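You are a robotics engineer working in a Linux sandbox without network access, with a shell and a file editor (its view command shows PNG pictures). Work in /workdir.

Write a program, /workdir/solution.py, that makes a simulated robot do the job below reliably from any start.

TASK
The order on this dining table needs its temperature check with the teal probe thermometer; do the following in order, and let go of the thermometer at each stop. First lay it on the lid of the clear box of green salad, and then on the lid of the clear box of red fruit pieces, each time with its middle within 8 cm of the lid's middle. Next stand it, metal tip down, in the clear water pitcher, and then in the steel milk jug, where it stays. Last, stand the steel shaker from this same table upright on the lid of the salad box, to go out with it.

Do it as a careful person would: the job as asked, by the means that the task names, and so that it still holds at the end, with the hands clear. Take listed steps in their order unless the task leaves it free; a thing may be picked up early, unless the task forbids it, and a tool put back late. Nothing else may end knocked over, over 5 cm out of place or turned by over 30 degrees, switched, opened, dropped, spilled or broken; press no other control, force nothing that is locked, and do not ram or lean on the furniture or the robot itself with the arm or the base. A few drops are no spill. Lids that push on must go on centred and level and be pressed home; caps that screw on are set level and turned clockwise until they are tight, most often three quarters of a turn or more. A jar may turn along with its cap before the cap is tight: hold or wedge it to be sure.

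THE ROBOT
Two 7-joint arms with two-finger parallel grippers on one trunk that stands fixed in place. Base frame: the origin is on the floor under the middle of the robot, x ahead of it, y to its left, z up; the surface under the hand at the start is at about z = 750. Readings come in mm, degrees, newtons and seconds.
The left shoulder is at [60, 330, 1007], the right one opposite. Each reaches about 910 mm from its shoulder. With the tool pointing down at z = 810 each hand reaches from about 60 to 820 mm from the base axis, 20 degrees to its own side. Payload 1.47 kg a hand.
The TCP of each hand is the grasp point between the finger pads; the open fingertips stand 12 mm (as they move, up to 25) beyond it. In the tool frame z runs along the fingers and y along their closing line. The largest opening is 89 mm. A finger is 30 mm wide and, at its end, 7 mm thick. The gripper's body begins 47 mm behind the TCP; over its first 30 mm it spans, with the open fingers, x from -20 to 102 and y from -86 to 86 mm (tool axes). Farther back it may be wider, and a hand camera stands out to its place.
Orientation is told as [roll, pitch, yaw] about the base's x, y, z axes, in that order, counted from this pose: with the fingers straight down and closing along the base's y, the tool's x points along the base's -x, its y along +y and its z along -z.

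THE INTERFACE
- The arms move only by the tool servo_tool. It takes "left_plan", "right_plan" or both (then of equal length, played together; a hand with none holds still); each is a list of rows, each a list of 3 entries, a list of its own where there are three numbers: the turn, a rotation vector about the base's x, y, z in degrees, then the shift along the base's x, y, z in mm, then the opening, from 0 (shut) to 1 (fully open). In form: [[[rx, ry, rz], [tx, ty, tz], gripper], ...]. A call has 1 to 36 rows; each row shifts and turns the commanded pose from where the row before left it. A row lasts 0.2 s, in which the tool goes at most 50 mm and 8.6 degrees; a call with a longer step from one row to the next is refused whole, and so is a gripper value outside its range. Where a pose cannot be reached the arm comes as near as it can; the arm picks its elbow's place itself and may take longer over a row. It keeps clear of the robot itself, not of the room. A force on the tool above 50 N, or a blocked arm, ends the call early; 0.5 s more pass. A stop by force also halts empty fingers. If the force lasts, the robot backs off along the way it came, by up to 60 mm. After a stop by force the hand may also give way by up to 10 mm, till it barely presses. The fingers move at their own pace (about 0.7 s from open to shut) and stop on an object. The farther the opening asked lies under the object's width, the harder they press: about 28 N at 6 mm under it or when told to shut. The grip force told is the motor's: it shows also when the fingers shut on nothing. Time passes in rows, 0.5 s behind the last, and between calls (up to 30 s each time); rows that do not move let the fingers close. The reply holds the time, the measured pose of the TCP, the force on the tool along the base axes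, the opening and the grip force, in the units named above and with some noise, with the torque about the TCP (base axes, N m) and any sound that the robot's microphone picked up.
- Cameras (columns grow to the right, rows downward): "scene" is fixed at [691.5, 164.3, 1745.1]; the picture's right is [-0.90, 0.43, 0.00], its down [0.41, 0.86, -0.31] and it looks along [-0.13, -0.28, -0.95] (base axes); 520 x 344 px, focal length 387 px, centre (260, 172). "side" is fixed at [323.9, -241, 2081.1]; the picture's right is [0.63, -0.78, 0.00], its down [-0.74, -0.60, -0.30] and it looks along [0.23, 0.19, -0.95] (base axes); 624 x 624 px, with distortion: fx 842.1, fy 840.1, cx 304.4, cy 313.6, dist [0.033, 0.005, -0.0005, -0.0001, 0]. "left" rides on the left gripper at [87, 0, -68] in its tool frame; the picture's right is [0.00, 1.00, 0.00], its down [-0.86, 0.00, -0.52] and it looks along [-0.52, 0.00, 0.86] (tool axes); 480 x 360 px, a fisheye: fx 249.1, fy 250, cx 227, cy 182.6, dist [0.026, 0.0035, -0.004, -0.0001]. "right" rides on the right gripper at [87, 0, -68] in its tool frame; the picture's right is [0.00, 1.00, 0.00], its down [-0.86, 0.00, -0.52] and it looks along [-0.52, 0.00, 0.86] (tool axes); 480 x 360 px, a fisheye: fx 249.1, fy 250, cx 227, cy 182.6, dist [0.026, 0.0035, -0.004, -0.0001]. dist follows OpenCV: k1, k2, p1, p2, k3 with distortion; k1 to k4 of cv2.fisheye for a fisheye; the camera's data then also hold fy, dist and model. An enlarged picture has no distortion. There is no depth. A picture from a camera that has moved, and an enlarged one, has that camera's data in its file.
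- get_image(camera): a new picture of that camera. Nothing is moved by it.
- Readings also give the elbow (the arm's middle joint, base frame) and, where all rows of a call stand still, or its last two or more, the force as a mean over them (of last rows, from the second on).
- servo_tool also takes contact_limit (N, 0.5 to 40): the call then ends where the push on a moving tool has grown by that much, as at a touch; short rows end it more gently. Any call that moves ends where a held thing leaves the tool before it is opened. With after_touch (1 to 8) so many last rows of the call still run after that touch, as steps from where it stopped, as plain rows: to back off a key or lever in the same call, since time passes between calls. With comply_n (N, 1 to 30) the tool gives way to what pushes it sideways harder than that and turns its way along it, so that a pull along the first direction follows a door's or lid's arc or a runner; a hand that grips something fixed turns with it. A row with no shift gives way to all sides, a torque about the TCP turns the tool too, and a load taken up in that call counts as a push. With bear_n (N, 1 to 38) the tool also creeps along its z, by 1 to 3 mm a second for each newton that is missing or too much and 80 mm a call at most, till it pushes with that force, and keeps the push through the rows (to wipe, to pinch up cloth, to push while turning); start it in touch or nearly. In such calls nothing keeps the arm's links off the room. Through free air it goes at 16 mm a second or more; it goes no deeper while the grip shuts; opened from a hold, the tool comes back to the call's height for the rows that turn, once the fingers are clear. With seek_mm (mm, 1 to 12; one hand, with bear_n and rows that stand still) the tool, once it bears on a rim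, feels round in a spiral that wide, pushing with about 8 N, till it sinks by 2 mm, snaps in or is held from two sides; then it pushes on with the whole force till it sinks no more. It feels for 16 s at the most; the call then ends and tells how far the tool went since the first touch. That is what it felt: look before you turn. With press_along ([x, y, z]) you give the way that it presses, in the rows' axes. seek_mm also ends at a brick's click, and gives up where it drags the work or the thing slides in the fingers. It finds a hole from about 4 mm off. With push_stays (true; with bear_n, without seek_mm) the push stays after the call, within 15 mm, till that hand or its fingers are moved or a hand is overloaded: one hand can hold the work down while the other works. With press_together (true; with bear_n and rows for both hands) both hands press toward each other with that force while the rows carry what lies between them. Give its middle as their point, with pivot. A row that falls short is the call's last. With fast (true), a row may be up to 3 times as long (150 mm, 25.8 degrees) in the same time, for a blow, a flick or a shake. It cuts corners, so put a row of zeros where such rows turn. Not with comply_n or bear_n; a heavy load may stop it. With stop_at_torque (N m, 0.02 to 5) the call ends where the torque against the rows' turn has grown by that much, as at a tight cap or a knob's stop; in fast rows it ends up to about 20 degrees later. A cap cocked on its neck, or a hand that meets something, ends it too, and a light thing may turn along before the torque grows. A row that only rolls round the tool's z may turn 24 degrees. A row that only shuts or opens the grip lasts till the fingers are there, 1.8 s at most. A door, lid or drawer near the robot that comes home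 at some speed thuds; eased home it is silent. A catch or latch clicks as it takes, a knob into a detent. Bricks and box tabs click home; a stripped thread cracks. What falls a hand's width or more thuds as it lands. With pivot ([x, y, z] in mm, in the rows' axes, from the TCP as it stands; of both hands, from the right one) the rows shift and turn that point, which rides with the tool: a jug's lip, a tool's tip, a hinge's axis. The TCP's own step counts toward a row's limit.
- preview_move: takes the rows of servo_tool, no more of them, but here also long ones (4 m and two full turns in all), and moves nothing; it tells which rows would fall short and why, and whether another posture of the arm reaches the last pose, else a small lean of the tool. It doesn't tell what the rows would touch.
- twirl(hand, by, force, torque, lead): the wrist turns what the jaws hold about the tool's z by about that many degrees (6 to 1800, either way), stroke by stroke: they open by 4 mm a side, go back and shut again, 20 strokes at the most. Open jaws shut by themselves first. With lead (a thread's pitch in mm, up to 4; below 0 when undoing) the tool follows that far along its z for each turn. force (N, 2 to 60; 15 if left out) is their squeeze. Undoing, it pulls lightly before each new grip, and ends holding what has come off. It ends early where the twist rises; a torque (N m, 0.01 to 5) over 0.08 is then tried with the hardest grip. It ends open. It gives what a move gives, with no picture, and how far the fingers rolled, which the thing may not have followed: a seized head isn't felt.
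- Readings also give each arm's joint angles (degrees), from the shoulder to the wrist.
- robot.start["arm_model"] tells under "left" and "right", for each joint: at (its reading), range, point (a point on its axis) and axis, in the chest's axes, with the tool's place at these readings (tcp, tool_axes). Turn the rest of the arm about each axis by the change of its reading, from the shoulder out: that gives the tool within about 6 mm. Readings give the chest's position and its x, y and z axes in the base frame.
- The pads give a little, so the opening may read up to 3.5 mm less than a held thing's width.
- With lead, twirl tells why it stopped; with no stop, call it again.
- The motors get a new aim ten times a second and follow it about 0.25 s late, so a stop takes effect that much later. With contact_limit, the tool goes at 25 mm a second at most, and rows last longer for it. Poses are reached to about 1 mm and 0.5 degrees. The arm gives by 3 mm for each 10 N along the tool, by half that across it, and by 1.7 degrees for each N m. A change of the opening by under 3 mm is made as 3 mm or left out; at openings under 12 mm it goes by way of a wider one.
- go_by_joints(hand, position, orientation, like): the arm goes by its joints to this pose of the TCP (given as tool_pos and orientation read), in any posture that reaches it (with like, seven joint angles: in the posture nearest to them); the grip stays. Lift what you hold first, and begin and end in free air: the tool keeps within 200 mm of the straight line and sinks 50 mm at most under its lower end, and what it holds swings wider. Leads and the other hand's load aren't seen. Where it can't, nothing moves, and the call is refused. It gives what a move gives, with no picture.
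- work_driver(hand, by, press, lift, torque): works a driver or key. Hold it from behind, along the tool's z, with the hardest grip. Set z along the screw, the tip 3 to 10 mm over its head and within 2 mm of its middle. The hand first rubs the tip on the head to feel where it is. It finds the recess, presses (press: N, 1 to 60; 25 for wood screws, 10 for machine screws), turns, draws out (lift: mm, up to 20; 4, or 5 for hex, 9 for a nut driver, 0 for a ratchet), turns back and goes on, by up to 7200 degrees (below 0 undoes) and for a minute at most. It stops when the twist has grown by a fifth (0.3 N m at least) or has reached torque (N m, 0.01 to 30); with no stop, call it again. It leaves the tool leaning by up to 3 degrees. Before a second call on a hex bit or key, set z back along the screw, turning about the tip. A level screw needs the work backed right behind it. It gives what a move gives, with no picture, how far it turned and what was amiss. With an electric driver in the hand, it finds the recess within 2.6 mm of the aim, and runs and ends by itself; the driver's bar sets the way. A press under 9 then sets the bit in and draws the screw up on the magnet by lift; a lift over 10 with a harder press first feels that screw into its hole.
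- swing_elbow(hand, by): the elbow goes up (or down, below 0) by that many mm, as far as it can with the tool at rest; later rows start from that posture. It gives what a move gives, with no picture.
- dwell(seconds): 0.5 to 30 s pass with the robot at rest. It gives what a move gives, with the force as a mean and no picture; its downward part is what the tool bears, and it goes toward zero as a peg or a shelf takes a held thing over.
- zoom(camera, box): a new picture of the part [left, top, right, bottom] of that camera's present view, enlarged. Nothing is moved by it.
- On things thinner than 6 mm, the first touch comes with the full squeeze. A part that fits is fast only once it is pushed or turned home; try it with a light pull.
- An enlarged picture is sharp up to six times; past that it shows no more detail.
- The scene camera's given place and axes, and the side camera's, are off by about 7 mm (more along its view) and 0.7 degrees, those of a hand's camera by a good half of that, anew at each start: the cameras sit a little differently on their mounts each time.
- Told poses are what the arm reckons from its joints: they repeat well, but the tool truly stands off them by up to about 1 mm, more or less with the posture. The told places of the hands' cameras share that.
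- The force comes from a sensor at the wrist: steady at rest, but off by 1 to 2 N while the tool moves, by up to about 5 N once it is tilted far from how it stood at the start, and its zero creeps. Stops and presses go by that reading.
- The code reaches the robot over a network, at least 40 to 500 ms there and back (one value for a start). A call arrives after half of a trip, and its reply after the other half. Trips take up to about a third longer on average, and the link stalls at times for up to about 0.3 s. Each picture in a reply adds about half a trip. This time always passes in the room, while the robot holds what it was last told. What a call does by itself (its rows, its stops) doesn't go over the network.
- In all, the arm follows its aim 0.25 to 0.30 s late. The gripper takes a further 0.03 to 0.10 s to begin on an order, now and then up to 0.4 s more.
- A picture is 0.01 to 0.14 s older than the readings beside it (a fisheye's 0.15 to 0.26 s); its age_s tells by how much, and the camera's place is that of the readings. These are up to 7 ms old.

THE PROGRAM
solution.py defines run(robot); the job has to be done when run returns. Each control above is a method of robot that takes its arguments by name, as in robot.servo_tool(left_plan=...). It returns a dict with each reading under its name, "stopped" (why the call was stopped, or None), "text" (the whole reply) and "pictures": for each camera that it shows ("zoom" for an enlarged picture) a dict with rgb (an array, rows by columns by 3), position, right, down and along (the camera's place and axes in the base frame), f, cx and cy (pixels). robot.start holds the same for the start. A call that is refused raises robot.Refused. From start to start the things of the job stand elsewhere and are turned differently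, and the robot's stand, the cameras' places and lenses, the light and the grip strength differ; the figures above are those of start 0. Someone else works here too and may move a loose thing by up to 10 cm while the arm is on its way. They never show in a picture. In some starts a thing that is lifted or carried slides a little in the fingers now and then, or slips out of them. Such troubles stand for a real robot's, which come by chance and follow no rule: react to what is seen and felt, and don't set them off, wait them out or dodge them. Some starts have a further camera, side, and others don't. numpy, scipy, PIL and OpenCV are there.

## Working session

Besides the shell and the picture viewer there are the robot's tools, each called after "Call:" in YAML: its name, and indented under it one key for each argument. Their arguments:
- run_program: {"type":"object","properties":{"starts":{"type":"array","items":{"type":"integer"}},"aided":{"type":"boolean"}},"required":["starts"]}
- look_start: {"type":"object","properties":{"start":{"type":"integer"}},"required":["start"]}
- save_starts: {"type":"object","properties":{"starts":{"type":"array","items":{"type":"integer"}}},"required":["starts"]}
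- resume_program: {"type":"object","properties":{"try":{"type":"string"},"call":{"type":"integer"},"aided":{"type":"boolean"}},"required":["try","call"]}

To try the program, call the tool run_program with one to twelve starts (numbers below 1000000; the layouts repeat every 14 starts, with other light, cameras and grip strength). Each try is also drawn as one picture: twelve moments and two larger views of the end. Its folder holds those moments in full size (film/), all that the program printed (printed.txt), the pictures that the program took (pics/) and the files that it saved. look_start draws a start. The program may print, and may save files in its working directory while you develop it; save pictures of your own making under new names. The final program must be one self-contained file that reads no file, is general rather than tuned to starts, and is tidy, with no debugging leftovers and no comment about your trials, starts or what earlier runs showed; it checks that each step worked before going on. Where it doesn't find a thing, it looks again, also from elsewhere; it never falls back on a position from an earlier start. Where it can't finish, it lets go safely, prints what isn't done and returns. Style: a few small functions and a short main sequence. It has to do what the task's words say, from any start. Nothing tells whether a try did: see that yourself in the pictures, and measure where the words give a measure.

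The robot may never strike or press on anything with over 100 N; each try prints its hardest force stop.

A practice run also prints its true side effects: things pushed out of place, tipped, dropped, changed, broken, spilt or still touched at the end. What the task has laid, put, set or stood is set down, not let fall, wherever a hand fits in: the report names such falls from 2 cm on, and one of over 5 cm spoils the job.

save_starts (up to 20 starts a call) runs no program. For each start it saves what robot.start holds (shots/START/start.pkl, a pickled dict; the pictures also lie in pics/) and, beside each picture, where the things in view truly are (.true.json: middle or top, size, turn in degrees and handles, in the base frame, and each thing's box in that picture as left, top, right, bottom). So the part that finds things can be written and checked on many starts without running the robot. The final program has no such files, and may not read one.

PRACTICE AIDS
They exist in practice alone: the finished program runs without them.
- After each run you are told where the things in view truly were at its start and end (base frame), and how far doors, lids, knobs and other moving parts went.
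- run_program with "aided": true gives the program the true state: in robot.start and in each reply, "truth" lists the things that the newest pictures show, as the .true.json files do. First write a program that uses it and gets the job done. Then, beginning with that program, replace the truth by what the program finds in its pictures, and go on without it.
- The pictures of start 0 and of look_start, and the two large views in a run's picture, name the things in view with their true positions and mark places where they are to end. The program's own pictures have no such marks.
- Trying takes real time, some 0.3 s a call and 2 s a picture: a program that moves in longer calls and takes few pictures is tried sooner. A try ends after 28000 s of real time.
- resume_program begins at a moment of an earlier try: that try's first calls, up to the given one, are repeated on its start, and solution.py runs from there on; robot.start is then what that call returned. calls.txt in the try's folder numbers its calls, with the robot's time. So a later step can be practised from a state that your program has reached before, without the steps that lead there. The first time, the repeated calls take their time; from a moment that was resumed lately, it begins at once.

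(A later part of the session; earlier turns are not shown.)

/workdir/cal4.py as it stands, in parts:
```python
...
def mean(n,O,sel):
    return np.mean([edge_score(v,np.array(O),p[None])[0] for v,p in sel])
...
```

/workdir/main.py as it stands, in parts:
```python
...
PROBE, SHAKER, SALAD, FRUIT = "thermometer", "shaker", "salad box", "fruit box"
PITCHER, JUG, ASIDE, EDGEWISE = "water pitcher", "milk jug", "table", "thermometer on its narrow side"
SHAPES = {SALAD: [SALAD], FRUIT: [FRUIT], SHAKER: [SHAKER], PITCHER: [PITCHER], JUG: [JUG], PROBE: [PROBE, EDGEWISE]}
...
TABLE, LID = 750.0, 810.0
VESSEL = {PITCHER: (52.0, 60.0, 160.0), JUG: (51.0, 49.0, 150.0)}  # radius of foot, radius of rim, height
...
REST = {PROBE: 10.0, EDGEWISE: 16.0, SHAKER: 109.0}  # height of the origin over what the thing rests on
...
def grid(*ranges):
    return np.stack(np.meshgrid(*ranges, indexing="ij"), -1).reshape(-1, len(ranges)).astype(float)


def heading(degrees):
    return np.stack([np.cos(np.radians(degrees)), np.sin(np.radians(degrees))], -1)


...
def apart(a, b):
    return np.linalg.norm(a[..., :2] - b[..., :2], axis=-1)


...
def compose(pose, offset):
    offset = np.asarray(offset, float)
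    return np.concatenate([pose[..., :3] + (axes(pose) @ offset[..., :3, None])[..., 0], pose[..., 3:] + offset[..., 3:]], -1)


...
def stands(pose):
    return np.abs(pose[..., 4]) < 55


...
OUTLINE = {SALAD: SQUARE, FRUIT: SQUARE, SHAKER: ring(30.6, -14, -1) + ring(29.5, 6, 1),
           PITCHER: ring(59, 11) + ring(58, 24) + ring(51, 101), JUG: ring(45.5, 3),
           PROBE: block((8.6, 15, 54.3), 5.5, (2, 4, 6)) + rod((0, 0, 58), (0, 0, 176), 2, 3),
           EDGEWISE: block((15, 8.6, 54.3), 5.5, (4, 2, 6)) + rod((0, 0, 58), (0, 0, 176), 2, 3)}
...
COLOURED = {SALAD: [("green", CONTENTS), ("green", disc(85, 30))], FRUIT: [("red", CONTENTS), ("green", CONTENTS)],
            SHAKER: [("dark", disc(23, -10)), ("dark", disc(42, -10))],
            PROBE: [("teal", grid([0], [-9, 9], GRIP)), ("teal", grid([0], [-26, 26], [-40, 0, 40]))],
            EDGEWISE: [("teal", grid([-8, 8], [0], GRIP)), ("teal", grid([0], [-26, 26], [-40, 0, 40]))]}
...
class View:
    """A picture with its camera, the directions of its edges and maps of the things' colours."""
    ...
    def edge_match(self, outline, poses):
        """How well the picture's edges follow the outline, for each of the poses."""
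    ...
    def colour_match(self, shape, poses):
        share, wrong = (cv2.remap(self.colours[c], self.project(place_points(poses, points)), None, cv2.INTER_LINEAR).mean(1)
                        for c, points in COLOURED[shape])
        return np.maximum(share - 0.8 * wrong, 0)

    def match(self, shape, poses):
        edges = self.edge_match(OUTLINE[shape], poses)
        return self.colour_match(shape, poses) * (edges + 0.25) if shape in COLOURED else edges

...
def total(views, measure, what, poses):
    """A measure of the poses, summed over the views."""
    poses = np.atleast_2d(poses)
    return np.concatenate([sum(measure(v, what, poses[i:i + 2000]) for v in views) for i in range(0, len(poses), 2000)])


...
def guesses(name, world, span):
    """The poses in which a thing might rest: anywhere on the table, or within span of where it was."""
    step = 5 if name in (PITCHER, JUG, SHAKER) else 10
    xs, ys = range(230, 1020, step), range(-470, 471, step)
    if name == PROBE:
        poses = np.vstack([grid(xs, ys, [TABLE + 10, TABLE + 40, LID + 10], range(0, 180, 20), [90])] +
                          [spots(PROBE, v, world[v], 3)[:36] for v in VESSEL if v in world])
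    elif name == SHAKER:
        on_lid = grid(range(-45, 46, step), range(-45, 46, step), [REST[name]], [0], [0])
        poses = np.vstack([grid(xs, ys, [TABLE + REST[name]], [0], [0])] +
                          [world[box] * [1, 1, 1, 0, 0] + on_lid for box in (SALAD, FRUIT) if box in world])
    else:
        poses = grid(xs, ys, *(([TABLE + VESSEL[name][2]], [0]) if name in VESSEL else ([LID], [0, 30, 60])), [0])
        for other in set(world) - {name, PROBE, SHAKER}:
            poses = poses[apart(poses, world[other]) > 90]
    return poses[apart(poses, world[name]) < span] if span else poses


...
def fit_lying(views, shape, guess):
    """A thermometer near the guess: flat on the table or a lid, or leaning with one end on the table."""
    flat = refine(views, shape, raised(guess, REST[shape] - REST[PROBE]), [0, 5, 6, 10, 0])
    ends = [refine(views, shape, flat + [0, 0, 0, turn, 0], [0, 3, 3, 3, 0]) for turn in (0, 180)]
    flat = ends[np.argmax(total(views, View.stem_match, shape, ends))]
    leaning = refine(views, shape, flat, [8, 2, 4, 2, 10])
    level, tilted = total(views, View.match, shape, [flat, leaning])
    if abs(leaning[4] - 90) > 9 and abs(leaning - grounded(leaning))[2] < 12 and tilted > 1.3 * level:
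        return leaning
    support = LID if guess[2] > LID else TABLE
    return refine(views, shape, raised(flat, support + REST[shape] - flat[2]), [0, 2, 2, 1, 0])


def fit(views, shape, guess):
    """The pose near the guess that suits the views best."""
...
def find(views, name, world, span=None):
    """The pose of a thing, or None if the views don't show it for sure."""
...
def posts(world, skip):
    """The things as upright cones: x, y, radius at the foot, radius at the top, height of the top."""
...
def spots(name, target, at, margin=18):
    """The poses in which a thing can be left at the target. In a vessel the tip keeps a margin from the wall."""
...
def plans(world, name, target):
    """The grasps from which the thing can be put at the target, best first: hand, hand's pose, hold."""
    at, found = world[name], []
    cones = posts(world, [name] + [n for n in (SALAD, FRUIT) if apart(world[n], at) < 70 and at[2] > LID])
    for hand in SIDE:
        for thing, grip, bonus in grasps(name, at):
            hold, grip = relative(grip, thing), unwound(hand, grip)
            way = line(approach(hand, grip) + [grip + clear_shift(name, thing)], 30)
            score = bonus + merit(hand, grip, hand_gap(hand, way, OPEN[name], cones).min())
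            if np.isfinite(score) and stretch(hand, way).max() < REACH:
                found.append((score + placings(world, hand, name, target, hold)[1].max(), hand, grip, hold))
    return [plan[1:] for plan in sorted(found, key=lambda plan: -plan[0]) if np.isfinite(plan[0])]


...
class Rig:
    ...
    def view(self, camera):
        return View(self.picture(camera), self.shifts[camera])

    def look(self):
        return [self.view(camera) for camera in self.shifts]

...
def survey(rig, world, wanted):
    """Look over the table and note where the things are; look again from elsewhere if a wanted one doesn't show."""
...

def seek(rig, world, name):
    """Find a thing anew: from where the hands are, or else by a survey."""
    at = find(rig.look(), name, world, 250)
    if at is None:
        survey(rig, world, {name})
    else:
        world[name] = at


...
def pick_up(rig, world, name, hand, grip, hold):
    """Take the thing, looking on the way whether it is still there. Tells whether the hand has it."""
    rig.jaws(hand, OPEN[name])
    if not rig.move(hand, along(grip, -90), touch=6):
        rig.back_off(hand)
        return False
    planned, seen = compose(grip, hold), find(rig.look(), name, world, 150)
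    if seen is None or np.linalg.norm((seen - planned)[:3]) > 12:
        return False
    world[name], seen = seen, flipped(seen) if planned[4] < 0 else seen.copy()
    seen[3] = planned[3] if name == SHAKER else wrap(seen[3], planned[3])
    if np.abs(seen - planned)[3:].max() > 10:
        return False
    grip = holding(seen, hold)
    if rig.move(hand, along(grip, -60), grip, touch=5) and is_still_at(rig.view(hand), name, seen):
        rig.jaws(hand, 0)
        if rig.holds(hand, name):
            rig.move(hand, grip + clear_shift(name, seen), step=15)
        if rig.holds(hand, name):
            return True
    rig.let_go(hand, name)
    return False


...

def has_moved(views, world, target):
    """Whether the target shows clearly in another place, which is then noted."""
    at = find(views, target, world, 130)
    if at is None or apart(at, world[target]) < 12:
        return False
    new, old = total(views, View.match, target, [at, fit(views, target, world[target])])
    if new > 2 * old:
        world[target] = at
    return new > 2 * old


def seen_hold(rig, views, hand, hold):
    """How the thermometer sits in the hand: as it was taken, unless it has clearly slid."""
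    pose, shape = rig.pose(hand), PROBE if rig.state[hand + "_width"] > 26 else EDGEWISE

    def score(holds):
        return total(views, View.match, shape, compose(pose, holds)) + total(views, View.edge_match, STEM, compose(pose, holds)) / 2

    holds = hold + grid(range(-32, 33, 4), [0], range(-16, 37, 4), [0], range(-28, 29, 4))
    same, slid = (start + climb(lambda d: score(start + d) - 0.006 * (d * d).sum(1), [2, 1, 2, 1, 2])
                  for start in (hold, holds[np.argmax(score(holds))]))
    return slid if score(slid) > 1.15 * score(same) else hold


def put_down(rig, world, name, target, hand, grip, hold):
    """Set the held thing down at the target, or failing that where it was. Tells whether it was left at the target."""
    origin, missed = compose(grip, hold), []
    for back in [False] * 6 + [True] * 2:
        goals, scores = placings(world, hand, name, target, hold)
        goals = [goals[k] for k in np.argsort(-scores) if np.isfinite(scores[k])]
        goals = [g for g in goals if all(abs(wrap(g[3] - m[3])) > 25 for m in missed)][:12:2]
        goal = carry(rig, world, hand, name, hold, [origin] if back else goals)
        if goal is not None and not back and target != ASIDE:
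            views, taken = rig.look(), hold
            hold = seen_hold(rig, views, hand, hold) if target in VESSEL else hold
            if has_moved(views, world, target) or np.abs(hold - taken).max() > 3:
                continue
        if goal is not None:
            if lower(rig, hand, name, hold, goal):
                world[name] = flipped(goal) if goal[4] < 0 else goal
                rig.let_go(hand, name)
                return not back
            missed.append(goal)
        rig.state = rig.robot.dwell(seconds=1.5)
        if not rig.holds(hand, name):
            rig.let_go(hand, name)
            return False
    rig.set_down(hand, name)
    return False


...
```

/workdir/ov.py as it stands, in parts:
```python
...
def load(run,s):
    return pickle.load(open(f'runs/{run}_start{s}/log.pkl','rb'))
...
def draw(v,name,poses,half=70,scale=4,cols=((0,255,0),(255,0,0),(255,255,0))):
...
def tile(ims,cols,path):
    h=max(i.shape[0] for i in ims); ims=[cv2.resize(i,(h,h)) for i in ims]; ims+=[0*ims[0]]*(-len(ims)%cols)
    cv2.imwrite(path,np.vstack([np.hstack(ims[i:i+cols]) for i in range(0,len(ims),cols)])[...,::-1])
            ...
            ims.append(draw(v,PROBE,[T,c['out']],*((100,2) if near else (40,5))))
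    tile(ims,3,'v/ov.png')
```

View /workdir/runs/013_start47/film.png

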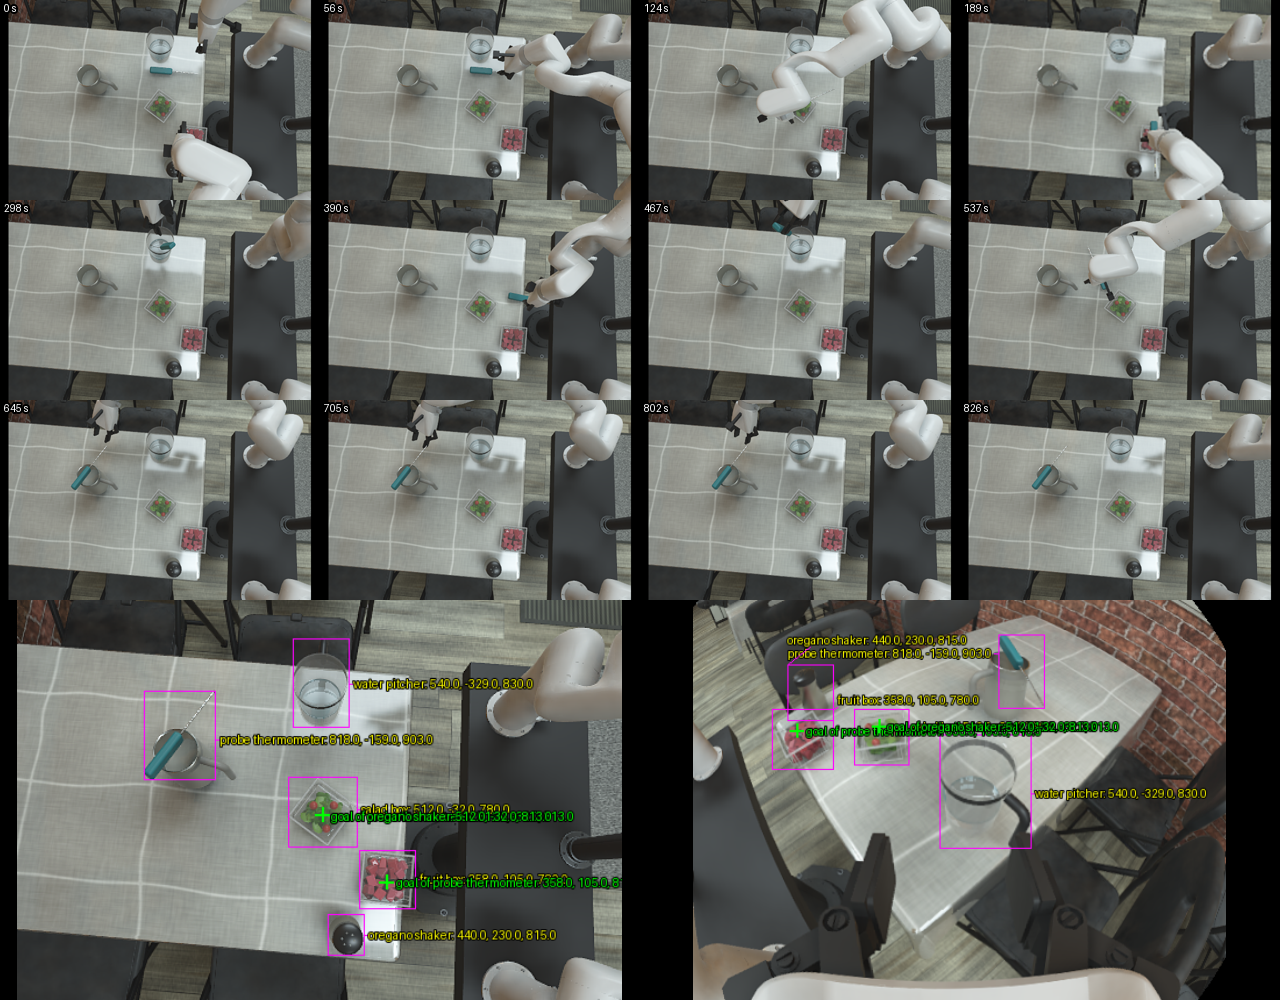

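```bash
cd /workdir; cp main.py main_v13.py; python3 - <<'E'
s=open('main.py').read()
def rep(a,b):
    global s
    assert s.count(a)==1,a
    s=s.replace(a,b)
rep('''    if name == PROBE:
        poses = np.vstack([grid(xs, ys, [TABLE + 10, TABLE + 40, LID + 10], range(0, 180, 20), [90])] +
                          [spots(PROBE, v, world[v], 3)[:36] for v in VESSEL if v in world])
    elif name == SHAKER:
        on_lid = grid(range(-45, 46, step), range(-45, 46, step), [REST[name]], [0], [0])
        poses = np.vstack([grid(xs, ys, [TABLE + REST[name]], [0], [0])] +
                          [world[box] * [1, 1, 1, 0, 0] + on_lid for box in (SALAD, FRUIT) if box in world])
''','''    near, tops = range(-50, 51, step), {n: at * [1, 1, 1, 0, 0] for n, at in world.items()}
    if name == PROBE:
        on_rim, vessels = grid(near, near, [REST[name]], range(0, 180, 20), [90]), [v for v in VESSEL if v in world]
        poses = np.vstack([grid(xs, ys, [TABLE + 10, TABLE + 40, LID + 10], range(0, 180, 20), [90])] +
                          [tops[v] + on_rim for v in vessels] + [spots(PROBE, v, world[v], 3)[:36] for v in vessels])
    elif name == SHAKER:
        on_lid, boxes = grid(near, near, [REST[name]], [0], [0]), [b for b in (SALAD, FRUIT) if b in world]
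        poses = np.vstack([grid(xs, ys, [TABLE + REST[name]], [0], [0])] + [tops[b] + on_lid for b in boxes])
''')
rep('''flat on the table or a lid, or leaning''','''flat on the table, a lid or a rim, or leaning''')
rep('''    support = LID if guess[2] > LID else TABLE
''','''    support = guess[2] - REST[PROBE] if guess[2] > LID else TABLE
''')
rep('''    cones = posts(world, [name] + [n for n in (SALAD, FRUIT) if apart(world[n], at) < 70 and at[2] > LID])
''','''    cones = posts(world, [name] + [n for n, top in world.items() if not stands(at) and apart(top, at) < 70 and at[2] > top[2]])
''')
i=s.index('def has_moved'); j=s.index('def seen_hold')
s=s[:i]+s[j:]
rep('''def seek(rig, world, name):
    """Find a thing anew: from where the hands are, or else by a survey."""
    at = find(rig.look(), name, world, 250)
''','''def note_moves(views, world, skip):
    """Note the things that show clearly in another place than before. Tells whether there were any."""
    moved = False
    for name in [n for n in SHAPES if n != skip]:
        at = find(views, name, world, 130)
        if at is not None and apart(at, world[name]) > 12:
            new, old = total(views, View.match, name, [at, fit(views, name, world[name])])
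            if new > 2 * old:
                world[name], moved = at, True
    return moved


def seek(rig, world, name):
    """Find a thing anew: from where the hands are, or else by a survey."""
    views = rig.look()
    note_moves(views, world, name)
    at = find(views, name, world, 250)
''')
rep('''    planned, seen = compose(grip, hold), find(rig.look(), name, world, 150)
    if seen is None or np.linalg.norm((seen - planned)[:3]) > 12:
''','''    views = rig.look()
    planned, seen = compose(grip, hold), find(views, name, world, 150)
    if note_moves(views, world, name) or seen is None or np.linalg.norm((seen - planned)[:3]) > 12:
''')
rep('''has_moved(views, world, target) or''','''note_moves(views, world, name) or''')
open('main.py','w').write(s)
E
cat > mv1.py <<'EOF'
import sys,glob,time
from ov import *
runs=[d for p in sys.argv[2:] for d in sorted(glob.glob(f'runs/{p}_start*'))][int(sys.argv[1])::2]
for d in runs:
    D=pickle.load(open(d+'/log.pkl','rb')); seen=set(); n=0; t=time.time()
    for c in D['calls']:
        if c['f']!='find' or len(c['ids'])!=3 or c['ids'][0] in seen: continue
        seen.add(c['ids'][0]); V=[view(D,j) for j in c['ids']]; world=c['world']; n+=1
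        if n>24: break
        skip=SHAKER if c['name']==SHAKER or (c['name']==SALAD and stands(world[PROBE])) else PROBE
        for name in SHAPES:
            if name==skip: continue
            at=find(V,name,world,130)
            if at is None or apart(at,world[name])<12: continue
            old=fit(V,name,world[name]); T=D['log'][c['ids'][-1]]['true'].get(name,np.zeros(5))
            a,b=([round(float(v.match(name,p[None])[0]),2) for v in V] for p in (at,old))
            print(d[5:],c['ids'][0],name,'MOVE' if sum(a)>2*sum(b) else 'stay','by',round(apart(at,world[name])),'true off',round(apart(at,T)),'new',a,'old',b,flush=True)
    print('#',d,n,round(time.time()-t),flush=True)
EOF
(python3 mv1.py 0 013 011 010 > m0.txt 2>&1 & python3 mv1.py 1 013 011 010 > m1.txt 2>&1; wait); cat m0.txt m1.txt
```

```text
# runs/013_start42 13 12
013_start47 7 fruit box stay by 14 true off 9 new [0.0, 0.0, 0.63] old [0.0, 0.0, 0.63]
# runs/013_start47 25 23
013_start53 86 thermometer stay by 34 true off 35 new [0.16, 0.85, 0.09] old [0.46, 0.42, 0.28]
# runs/013_start53 25 30
013_start55 18 fruit box stay by 90 true off 2 new [0.19, 0.77, 0.85] old [0.19, 0.75, 0.86]
013_start55 21 fruit box stay by 88 true off 5 new [0.37, 0.7, 0.76] old [0.37, 0.7, 0.75]
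013_start55 24 fruit box stay by 89 true off 4 new [0.36, 0.64, 0.8] old [0.36, 0.64, 0.8]
013_start55 27 fruit box stay by 85 true off 9 new [0.43, 0.57, 0.77] old [0.32, 0.65, 0.71]
013_start55 30 fruit box stay by 93 true off 6 new [0.74, 0.45, 0.78] old [0.46, 0.65, 0.77]
013_start55 33 fruit box stay by 95 true off 4 new [0.79, 0.5, 0.82] old [0.79, 0.5, 0.82]
013_start55 36 fruit box stay by 90 true off 8 new [0.82, 0.42, 0.81] old [0.34, 0.68, 0.84]
013_start55 39 fruit box stay by 89 true off 9 new [0.97, 0.41, 0.63] old [0.96, 0.41, 0.63]
013_start55 42 fruit box stay by 88 true off 11 new [0.78, 0.43, 0.81] old [0.3, 0.63, 0.95]
013_start55 45 fruit box stay by 83 true off 9 new [0.36, 0.67, 0.67] old [0.36, 0.67, 0.67]
013_start55 48 fruit box stay by 86 true off 7 new [0.38, 0.56, 0.86] old [0.38, 0.56, 0.86]
013_start55 51 fruit box stay by 83 true off 9 new [0.36, 0.64, 0.68] old [0.36, 0.63, 0.68]
013_start55 54 fruit box stay by 88 true off 11 new [0.54, 0.45, 0.82] old [0.3, 0.66, 0.79]
013_start55 57 fruit box stay by 87 true off 11 new [0.94, 0.42, 0.16] old [0.54, 0.6, 0.26]
013_start55 60 fruit box MOVE by 78 true off 14 new [0.46, 0.61, 0.63] old [0.22, 0.22, 0.29]
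013_start55 63 fruit box stay by 90 true off 7 new [0.9, 0.48, 0.82] old [0.31, 0.69, 0.87]
013_start55 66 fruit box stay by 86 true off 7 new [0.92, 0.45, 0.81] old [0.91, 0.45, 0.8]
013_start55 69 fruit box stay by 74 true off 18 new [0.46, 0.66, 0.69] old [0.46, 0.65, 0.68]
013_start55 72 fruit box stay by 74 true off 17 new [0.42, 0.64, 0.76] old [0.42, 0.64, 0.76]
013_start55 75 fruit box stay by 84 true off 10 new [0.25, 0.67, 0.77] old [0.24, 0.65, 0.79]
013_start55 78 fruit box stay by 83 true off 11 new [0.19, 0.77, 0.81] old [0.19, 0.77, 0.8]
# runs/013_start55 25 25
011_start21 72 thermometer stay by 35 true off 38 new [0.93, 0.0, 0.01] old [0.64, 0.0, 0.05]
011_start21 75 thermometer stay by 36 true off 39 new [0.92, 0.1, 0.01] old [0.56, 0.13, 0.11]
011_start21 78 fruit box stay by 16 true off 11 new [0.0, 0.38, 0.48] old [0.0, 0.26, 0.62]
011_start21 81 fruit box stay by 15 true off 11 new [0.0, 0.4, 0.49] old [0.0, 0.25, 0.63]
# runs/011_start21 23 33
# runs/011_start31 19 26
011_start33 61 thermometer stay by 35 true off 37 new [0.79, 0.0, 0.07] old [0.26, 0.0, 0.8]
011_start33 65 thermometer stay by 34 true off 35 new [0.79, 0.0, 0.09] old [0.17, 0.0, 0.9]
011_start33 68 thermometer stay by 36 true off 37 new [0.74, 0.0, 0.08] old [0.17, 0.0, 0.89]
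# runs/011_start33 21 29
011_start35 51 thermometer stay by 44 true off 42 new [0.97, 0.0, 0.0] old [0.97, 0.0, 0.0]
# runs/011_start35 17 25
# runs/011_start37 17 24
011_start39 27 fruit box stay by 14 true off 10 new [0.0, 0.28, 0.27] old [0.02, 0.34, 0.23]
011_start39 34 fruit box stay by 14 true off 11 new [0.07, 0.0, 0.7] old [0.1, 0.0, 0.66]
011_start39 37 fruit box stay by 14 true off 10 new [0.05, 0.0, 0.72] old [0.05, 0.0, 0.72]
011_start39 43 fruit box stay by 14 true off 11 new [0.08, 0.0, 0.72] old [0.1, 0.0, 0.69]
011_start39 47 fruit box stay by 14 true off 10 new [0.03, 0.03, 0.69] old [0.03, 0.03, 0.66]
011_start39 50 fruit box stay by 14 true off 10 new [0.04, 0.0, 0.65] old [0.04, 0.0, 0.65]
# runs/011_start39 19 27
# runs/010_start11 19 27
010_start21 82 fruit box stay by 15 true off 11 new [0.0, 0.42, 0.47] old [0.0, 0.42, 0.47]
# runs/010_start21 25 34
# runs/010_start23 19 27
# runs/010_start25 21 29
# runs/010_start27 21 29
010_start29 21 fruit box stay by 15 true off 16 new [0.21, 0.5, 0.26] old [0.21, 0.5, 0.26]
010_start29 31 fruit box stay by 17 true off 14 new [0.22, 0.12, 0.27] old [0.22, 0.12, 0.27]
010_start29 48 fruit box stay by 13 true off 6 new [0.06, 0.54, 0.62] old [0.06, 0.49, 0.66]
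010_start29 51 fruit box stay by 13 true off 7 new [0.06, 0.35, 0.62] old [0.05, 0.3, 0.65]
010_start29 54 fruit box stay by 14 true off 15 new [0.09, 0.54, 0.09] old [0.09, 0.54, 0.09]
010_start29 58 thermometer stay by 44 true off 45 new [0.0, 0.98, 0.0] old [0.0, 0.94, 0.0]
010_start29 61 fruit box stay by 12 true off 12 new [0.0, 0.47, 0.14] old [0.0, 0.47, 0.14]
010_start29 61 thermometer stay by 45 true off 46 new [0.0, 1.0, 0.0] old [0.0, 0.96, 0.0]
# runs/010_start29 19 28
# runs/013_start44 25 30
# runs/013_start49 25 24
013_start54 25 fruit box stay by 12 true off 12 new [0.02, 0.38, 0.64] old [0.02, 0.38, 0.64]
013_start54 28 fruit box stay by 12 true off 12 new [0.1, 0.43, 0.76] old [0.1, 0.43, 0.76]
013_start54 31 fruit box stay by 12 true off 11 new [0.02, 0.44, 0.76] old [0.02, 0.44, 0.76]
013_start54 35 fruit box stay by 23 true off 13 new [0.06, 0.51, 0.0] old [0.06, 0.51, 0.0]
013_start54 48 fruit box stay by 12 true off 4 new [0.02, 0.55, 0.65] old [0.02, 0.55, 0.65]
013_start54 55 fruit box stay by 22 true off 12 new [0.13, 0.53, 0.12] old [0.13, 0.53, 0.12]
013_start54 61 thermometer stay by 20 true off 23 new [0.0, 0.48, 0.15] old [0.0, 0.26, 0.88]
013_start54 65 fruit box stay by 12 true off 12 new [0.03, 0.41, 0.77] old [0.03, 0.41, 0.77]
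013_start54 65 thermometer stay by 22 true off 24 new [0.02, 0.51, 0.13] old [0.0, 0.26, 0.89]
013_start54 68 fruit box stay by 12 true off 12 new [0.29, 0.4, 0.76] old [0.29, 0.4, 0.76]
# runs/013_start54 21 30
# runs/013_start56 12 12
# runs/011_start22 17 26
# runs/011_start32 17 24
# runs/011_start34 17 25
011_start36 17 fruit box stay by 19 true off 14 new [0.0, 0.55, 0.04] old [0.06, 0.38, 0.04]
011_start36 21 fruit box stay by 17 true off 12 new [0.02, 0.42, 0.25] old [0.06, 0.34, 0.23]
011_start36 44 fruit box stay by 14 true off 9 new [0.55, 0.51, 0.49] old [0.56, 0.38, 0.61]
# runs/011_start36 17 24
# runs/011_start38 17 24
011_start40 17 fruit box stay by 23 true off 17 new [0.13, 0.62, 0.25] old [0.13, 0.44, 0.33]
011_start40 54 fruit box stay by 22 true off 16 new [0.06, 0.64, 0.03] old [0.25, 0.42, 0.04]
# runs/011_start40 17 25
# runs/010_start20 17 25
# runs/010_start22 5 5
# runs/010_start24 21 37
010_start26 17 fruit box stay by 12 true off 12 new [0.11, 0.57, 0.55] old [0.11, 0.57, 0.55]
010_start26 51 fruit box stay by 12 true off 12 new [0.06, 0.6, 0.22] old [0.06, 0.6, 0.22]
# runs/010_start26 17 25
# runs/010_start28 17 25
010_start30 53 fruit box stay by 12 true off 10 new [0.01, 0.02, 0.73] old [0.01, 0.02, 0.73]
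# runs/010_start30 19 31
```

```bash
cd /workdir; grep -n "note_moves" main.py; cat > mv2.py <<'EOF'
import sys
from ov import *
Dc={}
for l in open(f'm{sys.argv[1]}.txt'):
    if l.startswith('#'): continue
    w=l.split(); d='runs/'+w[0]; i=int(w[1]); name=w[2] if w[2] in (PROBE,SHAKER) else w[2]+' '+w[3]
    if d not in Dc: Dc.clear(); Dc[d]=pickle.load(open(d+'/log.pkl','rb'))
    D=Dc[d]; c=next(c for c in D['calls'] if c['f']=='find' and c['ids'][0]==i); V=[view(D,j) for j in c['ids']]; world=c['world']
    at=find(V,name,world,130); T=D['log'][c['ids'][-1]]['true'].get(name,np.zeros(5)); new=total(V,View.match,name,at)[0]
    out=[]
    for k in (4,8,12):
        old=total(V,View.match,name,world[name]+grid(range(-k,k+1,2),range(-k,k+1,2),[0],[-4,0,4],[0])).max(); out.append(round(float(new/max(old,1e-3)),2))
    print(w[0],i,name,'by',round(apart(at,world[name])),'true off',round(apart(at,T)),'new',round(float(new),2),'ratios',out,flush=True)
EOF
(python3 mv2.py 0 > n0.txt & python3 mv2.py 1 > n1.txt; wait); cat n0.txt n1.txt | awk '{print}' | grep -v "013_start55" | sort -t'[' -k2 -n -r | head -24; grep 013_start55 n0.txt n1.txt | head -8; grep -c MOVED runs/0*/notes.txt | grep -v ":0"
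```

```text
653:def note_moves(views, world, skip):
668:    note_moves(views, world, name)
707:    if note_moves(views, world, name) or seen is None or np.linalg.norm((seen - planned)[:3]) > 12:
771:            if note_moves(views, world, name) or np.abs(hold - taken).max() > 3:
011_start21 72 thermometer by 35 true off 38 new 0.93 ratios [3.36, 3.34, 2.8]
011_start21 75 thermometer by 36 true off 39 new 1.03 ratios [2.59, 2.59, 2.59]
013_start54 35 fruit box by 23 true off 13 new 0.58 ratios [1.94, 1.64, 1.43]
011_start35 51 thermometer by 44 true off 42 new 0.97 ratios [1.76, 1.65, 1.65]
010_start29 61 thermometer by 45 true off 46 new 1.0 ratios [1.65, 1.63, 1.63]
010_start29 58 thermometer by 44 true off 45 new 0.98 ratios [1.63, 1.56, 1.56]
010_start26 17 fruit box by 12 true off 12 new 1.23 ratios [1.4, 1.21, 1.01]
013_start53 86 thermometer by 34 true off 35 new 1.1 ratios [1.34, 1.33, 1.33]
013_start54 55 fruit box by 22 true off 12 new 0.77 ratios [1.32, 1.21, 1.1]
010_start29 31 fruit box by 17 true off 14 new 0.62 ratios [1.28, 1.28, 1.15]
010_start26 51 fruit box by 12 true off 12 new 0.88 ratios [1.27, 1.18, 1.03]
011_start36 17 fruit box by 19 true off 14 new 0.59 ratios [1.26, 1.25, 1.13]
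013_start54 31 fruit box by 12 true off 11 new 1.23 ratios [1.25, 1.16, 1.0]
011_start36 21 fruit box by 17 true off 12 new 0.69 ratios [1.25, 1.11, 1.11]
010_start29 54 fruit box by 14 true off 15 new 0.72 ratios [1.25, 1.04, 1.01]
010_start29 61 fruit box by 12 true off 12 new 0.61 ratios [1.24, 1.01, 1.01]
010_start29 21 fruit box by 15 true off 16 new 0.97 ratios [1.24, 1.06, 1.02]
011_start40 17 fruit box by 23 true off 17 new 1.0 ratios [1.23, 1.13, 1.13]
013_start54 65 fruit box by 12 true off 12 new 1.2 ratios [1.22, 1.15, 1.01]
013_start54 25 fruit box by 12 true off 12 new 1.05 ratios [1.21, 1.12, 1.01]
010_start30 53 fruit box by 12 true off 10 new 0.76 ratios [1.18, 1.06, 1.02]
013_start54 48 fruit box by 12 true off 4 new 1.22 ratios [1.17, 1.06, 1.02]
011_start39 47 fruit box by 14 true off 10 new 0.75 ratios [1.16, 1.08, 1.02]
013_start54 68 fruit box by 12 true off 12 new 1.46 ratios [1.15, 1.05, 1.0]
n0.txt:013_start55 18 fruit box by 90 true off 2 new 1.81 ratios [58.28, 44.02, 29.43]
n0.txt:013_start55 21 fruit box by 88 true off 5 new 1.83 ratios [26.98, 19.54, 17.35]
n0.txt:013_start55 24 fruit box by 89 true off 4 new 1.8 ratios [26.2, 16.57, 15.51]
n0.txt:013_start55 27 fruit box by 85 true off 9 new 1.77 ratios [25.94, 16.71, 16.2]
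n0.txt:013_start55 30 fruit box by 93 true off 6 new 1.98 ratios [24.7, 18.44, 17.09]
n0.txt:013_start55 33 fruit box by 95 true off 4 new 2.11 ratios [27.07, 19.39, 18.58]
n0.txt:013_start55 36 fruit box by 90 true off 8 new 2.05 ratios [26.6, 18.35, 18.35]
n0.txt:013_start55 39 fruit box by 89 true off 9 new 2.01 ratios [25.51, 17.49, 17.31]
runs/006_start1/notes.txt:1
```

```bash
cd /workdir; python3 - <<'E'
s=open('main.py').read()
def rep(a,b):
    global s
    assert s.count(a)==1,a
    s=s.replace(a,b)
i=s.index('def note_moves'); j=s.index('def seek')
s=s[:i]+'''def note_moves(views, world, skip):
    """Note the boxes and vessels that show clearly in another place than before. Tells whether there were any."""
    moved, slack = False, grid(range(-4, 5, 2), range(-4, 5, 2), [0], [-4, 0, 4], [0])
    for name in [n for n in SHAPES if n not in (PROBE, skip)]:
        at = find(views, name, world, 130)
        if at is not None and apart(at, world[name]) > 12:
            if total(views, View.match, name, at)[0] > 2 * total(views, View.match, name, world[name] + slack).max():
                world[name], moved = at, True
    return moved


'''+s[j:]
open('main.py','w').write(s)
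E
cat > mv3.py <<'EOF'
import sys,glob
from ov import *
runs=sorted(glob.glob('runs/011_start*'))[int(sys.argv[1])::2]
rng=np.random.default_rng(0); slack=grid(range(-4, 5, 2), range(-4, 5, 2), [0], [-4, 0, 4], [0])
for d in runs:
    D=pickle.load(open(d+'/log.pkl','rb'))
    for c in D['calls']:
        if c['f']!='find' or len(c['ids'])!=3 or c['name'] in (PROBE,SHAKER): continue
        V=[view(D,j) for j in c['ids']]; name=c['name']; T=D['log'][c['ids'][-1]]['true'].get(name)
        if T is None: continue
        for m in (15,20,30,50,100):
            w=dict(c['world']); w[name]=w[name]+[*(m*heading(rng.uniform(0,360))),0,0,0]
            at=find(V,name,w,130)
            r=0 if at is None else total(V,View.match,name,at)[0]/max(total(V,View.match,name,w[name]+slack).max(),1e-3)
            print(name.split()[0],m,round(float(r),2),99 if at is None else round(apart(at,T)),flush=True)
EOF
(python3 mv3.py 0 > n0.txt & python3 mv3.py 1 > n1.txt; wait); python3 - <<'E'
import numpy as np
R=[l.split() for f in ('n0.txt','n1.txt') for l in open(f)]
for n in ('salad','fruit','water','milk'):
    for m in (15,20,30,50,100):
        A=np.array([[float(r[2]),float(r[3])] for r in R if r[0]==n and int(r[1])==m])
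        print(n,m,len(A),'ratio pct',np.percentile(A[:,0],[0,10,50]).round(2),'>2',(A[:,0]>2).mean().round(2),'>1.5',(A[:,0]>1.5).mean().round(2),'err max',np.sort(A[:,1])[-3:])
E
```

```text
salad 15 24 ratio pct [0. 0. 0.] >2 0.0 >1.5 0.0 err max [99. 99. 99.]
salad 20 24 ratio pct [0. 0. 0.] >2 0.0 >1.5 0.0 err max [99. 99. 99.]
salad 30 24 ratio pct [0. 0. 0.] >2 0.0 >1.5 0.0 err max [99. 99. 99.]
salad 50 24 ratio pct [0. 0. 0.] >2 0.0 >1.5 0.0 err max [99. 99. 99.]
salad 100 24 ratio pct [0. 0. 0.] >2 0.0 >1.5 0.0 err max [99. 99. 99.]
fruit 15 12 ratio pct [0.  0.  1.3] >2 0.08 >1.5 0.42 err max [99. 99. 99.]
fruit 20 12 ratio pct [0.   0.   1.72] >2 0.42 >1.5 0.5 err max [99. 99. 99.]
fruit 30 12 ratio pct [0.   0.   2.08] >2 0.5 >1.5 0.58 err max [99. 99. 99.]
fruit 50 12 ratio pct [0.   0.   3.91] >2 0.58 >1.5 0.58 err max [99. 99. 99.]
fruit 100 12 ratio pct [ 0.    0.   78.11] >2 0.58 >1.5 0.58 err max [99. 99. 99.]
water 15 14 ratio pct [0. 0. 0.] >2 0.0 >1.5 0.07 err max [99. 99. 99.]
water 20 14 ratio pct [0. 0. 0.] >2 0.07 >1.5 0.07 err max [99. 99. 99.]
water 30 14 ratio pct [0. 0. 0.] >2 0.07 >1.5 0.07 err max [99. 99. 99.]
water 50 14 ratio pct [0. 0. 0.] >2 0.07 >1.5 0.07 err max [99. 99. 99.]
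water 100 14 ratio pct [0. 0. 0.] >2 0.07 >1.5 0.07 err max [99. 99. 99.]
milk 15 12 ratio pct [1.76 2.15 2.76] >2 0.92 >1.5 1.0 err max [4. 4. 4.]
milk 20 12 ratio pct [2.26 2.94 4.41] >2 1.0 >1.5 1.0 err max [4. 4. 4.]
milk 30 12 ratio pct [2.35 3.93 7.27] >2 1.0 >1.5 1.0 err max [4. 4. 4.]
milk 50 12 ratio pct [ 8.17  9.87 30.51] >2 1.0 >1.5 1.0 err max [4. 4. 4.]
milk 100 12 ratio pct [ 4.07  5.15 10.84] >2 1.0 >1.5 1.0 err max [4. 4. 4.]
```

```bash
cd /workdir; grep -h -E "find (salad|water|fruit)" runs/011_start3[1-4]/notes.txt | cut -c1-170; cat > mv4.py <<'EOF'
import sys,glob
from ov import *
ims=[]
for d in ['runs/011_start31','runs/011_start32']:
    D=pickle.load(open(d+'/log.pkl','rb')); k=0
    for c in D['calls']:
        if c['f']!='find' or len(c['ids'])!=3 or c['name'] not in (SALAD,PITCHER): continue
        V=[view(D,j) for j in c['ids']]; name=c['name']; T=D['log'][c['ids'][-1]]['true'].get(name)
        print(d,name,c['ids'],[round(float(v.edge_match(OUTLINE[name],T[None])[0]),2) for v in V],[round(float(v.colour_match(name,T[None])[0]),2) for v in V] if name in COLOURED else '')
        if k<2:
          for v in V: ims.append(draw(v,name,[T],*((170,1) if np.linalg.norm(v.eye-T[:3])<350 else (57,3))))
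        k+=1
tile(ims,3,'v/ov.png')
EOF
python3 mv4.py
```

```text
    find salad box [0, 2, 4, 1, 3, 5] [746.0, 104.6, 810.0, 46.2, 0.0] ev [0.54, 0.6, 0.49, 0.28, 0.37, 0.06] err [-2.0, -2.4, 0.0, -1.8, 0.0] (1.1s)
    find fruit box [0, 2, 4, 1, 3, 5] [418.8, 80.9, 810.0, 25.2, 0.0] ev [0.53, 0.56, 0.15, 0.75, 0.0, 0.21] err [1.8, -3.1, 0.0, 0.2, 0.0] (0.5s)
    find water pitcher [0, 2, 4, 1, 3, 5] [491.1, -251.4, 910.0, 268.0, 0.0] ev [0.53, 1.0, 0.23, 0.81, 0.91, 0.46] err [1.1, -1.4, 0.0, -2.0, 0.0] (2.7s)
    find salad box [11, 12, 13] None (0.2s)
    find fruit box [21, 22, 23] [413.8, 83.9, 810.0, 25.5, 0.0] ev [0.15, 0.45, 0.14] err [-3.2, -0.1, 0.0, 0.5, 0.0] (0.2s)
    find water pitcher [38, 39, 40] None (0.3s)
    find salad box [58, 59, 60] None (0.2s)
    find salad box [0, 2, 4, 1, 3, 5] [677.8, 74.7, 810.0, 25.3, 0.0] ev [0.57, 0.3, 0.19, 0.44, 0.26, 0.18] err [1.8, -0.3, 0.0, 0.3, 0.0] (3.3s)
    find fruit box [0, 2, 4, 1, 3, 5] [534.2, 20.4, 810.0, -2.4, 0.0] ev [0.69, 0.28, 0.42, 0.82, 0.02, 0.27] err [0.2, 0.4, 0.0, -0.4, 0.0] (1.6s)
    find water pitcher [0, 2, 4, 1, 3, 5] [540.7, -299.2, 910.0, 272.0, 0.0] ev [0.47, 0.84, 0.53, 0.66, 0.63, 0.71] err [0.7, 0.8, 0.0, 2.0, 0.0] (3.6s)
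    find salad box [11, 12, 13] None (0.2s)
    find fruit box [21, 22, 23] None (0.2s)
    find water pitcher [31, 32, 33] None (0.2s)
    find salad box [51, 52, 53] None (0.2s)
    find salad box [0, 2, 4, 1, 3, 5] [513.0, -32.4, 810.0, 58.0, 0.0] ev [0.27, 0.11, 0.17, 0.59, 0.06, 0.23] err [1.0, -0.4, 0.0, 0.0, 0.0] (1.1s)
    find fruit box [0, 2, 4, 1, 3, 5] [361.7, 99.1, 810.0, -1.7, 0.0] ev [0.29, 0.08, 0.0, 0.72, 0.08, 0.66] err [3.7, -5.9, 0.0, 0.3, 0.0] (0.5s)
    find water pitcher [0, 2, 4, 1, 3, 5] [541.7, -299.3, 910.0, 272.0, 0.0] ev [0.54, 0.83, 0.46, 0.75, 0.65, 0.85] err [1.7, 0.7, 0.0, 2.0, 0.0] (1.5s)
    find salad box [11, 12, 13] None (0.2s)
    find fruit box [21, 22, 23] None (0.2s)
    find water pitcher [45, 46, 47] None (0.3s)
    find salad box [65, 66, 67] None (0.2s)
    find salad box [0, 2, 4, 1, 3, 5] [688.0, 50.0, 810.0, 22.5, 0.0] ev [0.45, 0.19, 0.22, 0.51, 0.51, 0.31] err [1.0, -6.0, 0.0, -4.5, 0.0] (1.1s)
    find fruit box [0, 2, 4, 1, 3, 5] [378.3, 36.8, 810.0, 40.2, 0.0] ev [0.43, 0.39, 0.08, 0.74, 0.12, 0.52] err [3.3, -5.2, 0.0, -0.8, 0.0] (0.5s)
    find water pitcher [0, 2, 4, 1, 3, 5] [539.8, -301.4, 910.0, 272.0, 0.0] ev [0.45, 0.76, 0.42, 0.67, 0.72, 0.77] err [-0.2, -1.4, 0.0, 2.0, 0.0] (1.6s)
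    find salad box [11, 12, 13] None (0.2s)
    find fruit box [21, 22, 23] [380.3, 42.7, 810.0, 41.9, 0.0] ev [0.38, 0.34, 0.09] err [5.3, 0.7, 0.0, 0.9, 0.0] (0.2s)
    find water pitcher [31, 32, 33] None (0.3s)
    find salad box [51, 52, 53] None (0.2s)
runs/011_start31 salad box [11, 12, 13] [0.9, 0.39, 0.26] [0.24, 0.06, 0.08]
runs/011_start31 water pitcher [38, 39, 40] [0.24, 0.34, 0.83] 
runs/011_start31 salad box [58, 59, 60] [0.73, 0.23, 0.2] [0.06, 0.0, 0.0]
runs/011_start32 salad box [11, 12, 13] [0.31, 0.51, 0.02] [0.03, 0.15, 0.0]
runs/011_start32 water pitcher [31, 32, 33] [0.5, 0.04, 0.47] 
runs/011_start32 salad box [51, 52, 53] [0.46, 0.44, 0.12] [0.07, 0.18, 0.0]
```

View /workdir/v/ov.png

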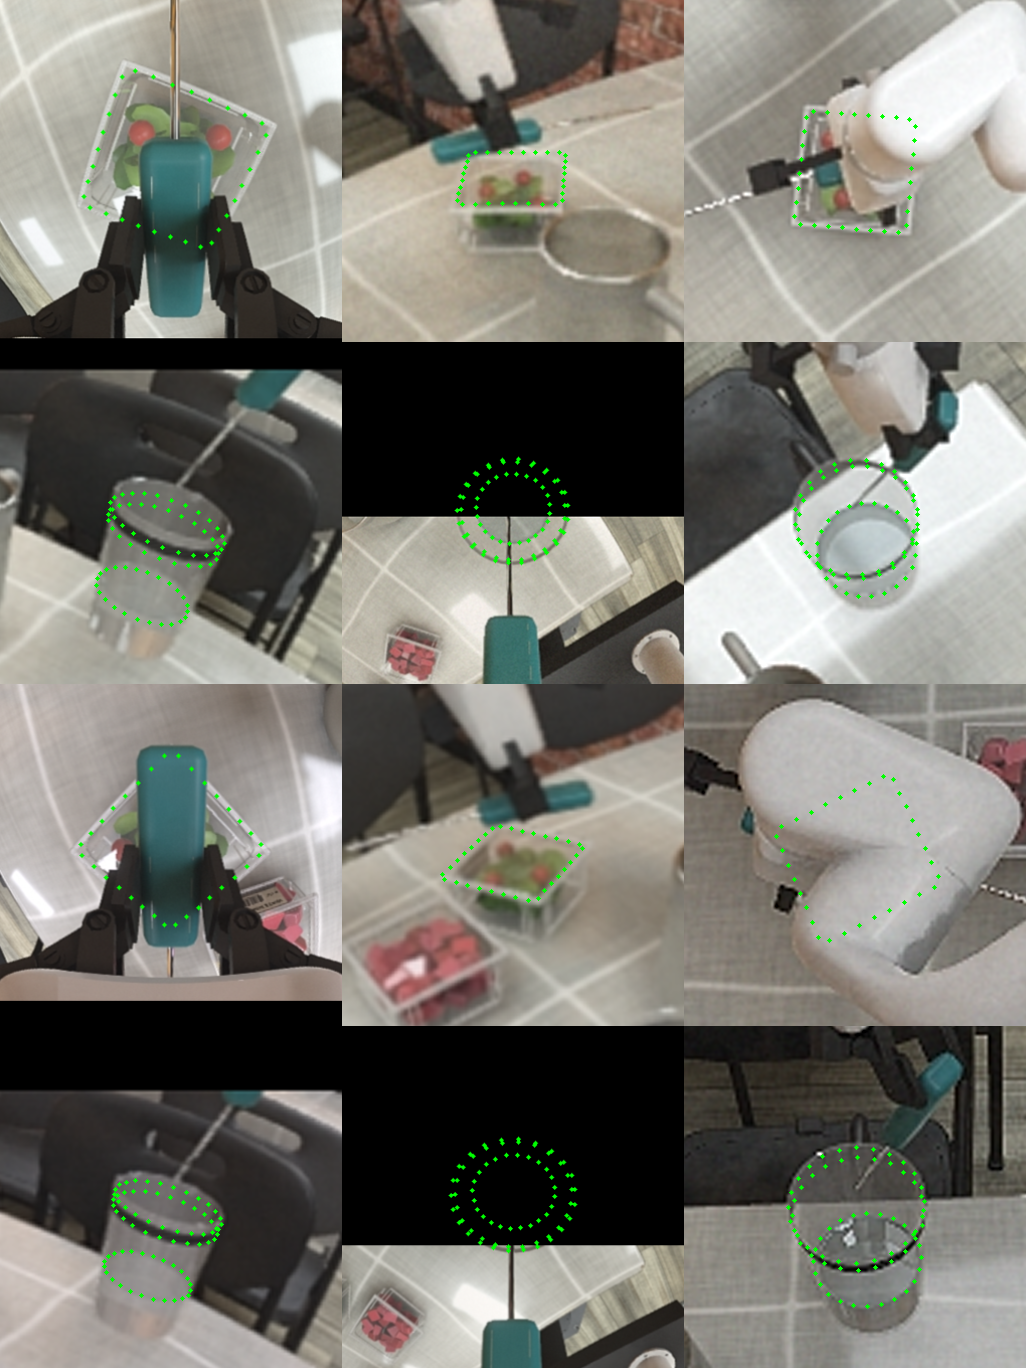

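```bash
cd /workdir; cat > mv5.py <<'EOF'
import glob,pickle,numpy as np
for d in sorted(glob.glob('runs/*/log.pkl')):
    D=pickle.load(open(d,'rb')); L=D['log'] if isinstance(D,dict) else D
    last={}
    for i,e in enumerate(L):
        tr=e.get('truth') if isinstance(e,dict) else None
        for t in tr or []:
            if 'centre' not in t or 'therm' in t['name']: continue
            c=np.array(t['centre'],float); n=t['name']
            if n in last and np.linalg.norm((c-last[n][0])[:2])>14 and not ('shaker' in n and (c[2]>830 or last[n][0][2]>830 or '/012' in d)): print(d[5:-8],n,'pic',last[n][1],'->',i,last[n][0].round(),c.round(),e.get('clock'))
            last[n]=(c,i)
EOF
python3 mv5.py; echo; grep -l "pick False" runs/0{08,09,10,11}*/notes.txt; python3 - <<'E'
import pickle
D=pickle.load(open('/workdir/runs/013_start55/log.pkl','rb'))
for i in range(9,24): e=D['log'][i]; print(i,e['cam'],round(e['clock']),[(t['name'][:5],[round(x) for x in t.get('centre',t.get('top',[]))],t.get('yaw')) for t in e['truth'] or []])
E
```

```text
008_start4 oregano shaker pic 51 -> 52 [440. 230. 815.] [421. 182. 815.] None
008_start5 oregano shaker pic 54 -> 55 [440. 230. 815.] [357. 205. 815.] None
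010_start21 oregano shaker pic 65 -> 66 [390. 280. 815.] [462. 262. 815.] 413.1
010_start24 oregano shaker pic 57 -> 58 [442. 231. 815.] [447. 249. 815.] 240.5
010_start30 oregano shaker pic 46 -> 47 [440. 330. 815.] [375. 295. 815.] 225.9
012_start42 folding chair pic 86 -> 187 [653. 458. 436.] [ 700. -608.  436.] 743.9
012_start49 folding chair pic 63 -> 110 [553. 508. 436.] [ 600. -558.  436.] 465.3
013_start55 fruit box pic 16 -> 17 [445.  31. 780.] [414. 116. 780.] 102.9

runs/009_start11/notes.txt
runs/010_start11/notes.txt
runs/010_start21/notes.txt
runs/010_start22/notes.txt
runs/010_start23/notes.txt
runs/010_start24/notes.txt
runs/010_start25/notes.txt
runs/010_start27/notes.txt
runs/010_start29/notes.txt
runs/010_start30/notes.txt
runs/011_start21/notes.txt
runs/011_start31/notes.txt
runs/011_start33/notes.txt
9 scene 51 [('probe', [312, -4, 760], -85.0), ('salad', [603, 82, 780], 132.0), ('fruit', [446, 31, 780], -108.0), ('water', [490, -300, 754], -100.0), ('cook ', [-3330, 3300, 380], 0.0), ('orega', [390, 230, 815], 0.0), ('water', [490, -329, 830], 0.0), ('milk ', [755, -101, 825], -5.0)]
10 left 59 [('probe', [312, -4, 760], -85.0), ('salad', [603, 82, 780], 132.0), ('fruit', [446, 31, 780], -108.0), ('orega', [390, 230, 815], 0.0), ('water', [490, -329, 830], 0.0), ('milk ', [755, -101, 825], -5.0)]
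11 left 76 [('probe', [528, 79, 766], -85.0), ('salad', [604, 83, 780], 131.0), ('fruit', [445, 31, 780], -108.0), ('water', [490, -300, 754], -100.0), ('orega', [390, 230, 815], 0.0), ('milk ', [755, -101, 825], -5.0), ('water', [490, -329, 830], 0.0)]
12 right 76 [('probe', [528, 79, 766], -85.0), ('salad', [604, 83, 780], 131.0), ('fruit', [445, 31, 780], -108.0), ('water', [490, -300, 754], -100.0), ('orega', [390, 230, 815], 0.0), ('milk ', [755, -101, 825], -5.0), ('water', [490, -329, 830], 0.0)]
13 scene 76 [('probe', [528, 79, 766], -85.0), ('salad', [604, 83, 780], 131.0), ('fruit', [445, 31, 780], -108.0), ('water', [490, -300, 754], -100.0), ('orega', [390, 230, 815], 0.0), ('milk ', [755, -101, 825], -5.0), ('water', [490, -329, 830], 0.0)]
14 left 95 [('probe', [528, 79, 766], -85.0), ('salad', [604, 83, 780], 131.0), ('fruit', [445, 31, 780], -108.0), ('water', [490, -300, 754], -100.0), ('orega', [390, 230, 815], 0.0), ('milk ', [755, -101, 825], -5.0), ('water', [490, -329, 830], 0.0)]
15 right 95 [('probe', [528, 79, 766], -85.0), ('salad', [604, 83, 780], 131.0), ('fruit', [445, 31, 780], -108.0), ('water', [490, -300, 754], -100.0), ('milk ', [758, -72, 754], -125.0), ('orega', [390, 230, 815], 0.0), ('milk ', [755, -101, 825], -5.0), ('water', [490, -329, 830], 0.0)]
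16 scene 95 [('probe', [528, 79, 766], -85.0), ('salad', [604, 83, 780], 131.0), ('fruit', [445, 31, 780], -108.0), ('water', [490, -300, 754], -100.0), ('milk ', [758, -72, 754], -125.0), ('orega', [390, 230, 815], 0.0), ('milk ', [755, -101, 825], -5.0), ('water', [490, -329, 830], 0.0)]
17 right 103 [('probe', [528, 79, 766], -85.0), ('salad', [604, 83, 780], 131.0), ('fruit', [414, 116, 780], -108.0), ('water', [490, -300, 754], -100.0), ('milk ', [758, -72, 754], -125.0), ('orega', [390, 230, 815], 0.0), ('milk ', [755, -101, 825], -5.0), ('water', [490, -329, 830], 0.0)]
18 left 118 []
19 right 118 []
20 scene 118 []
21 left 138 []
22 right 138 []
23 scene 138 []
```

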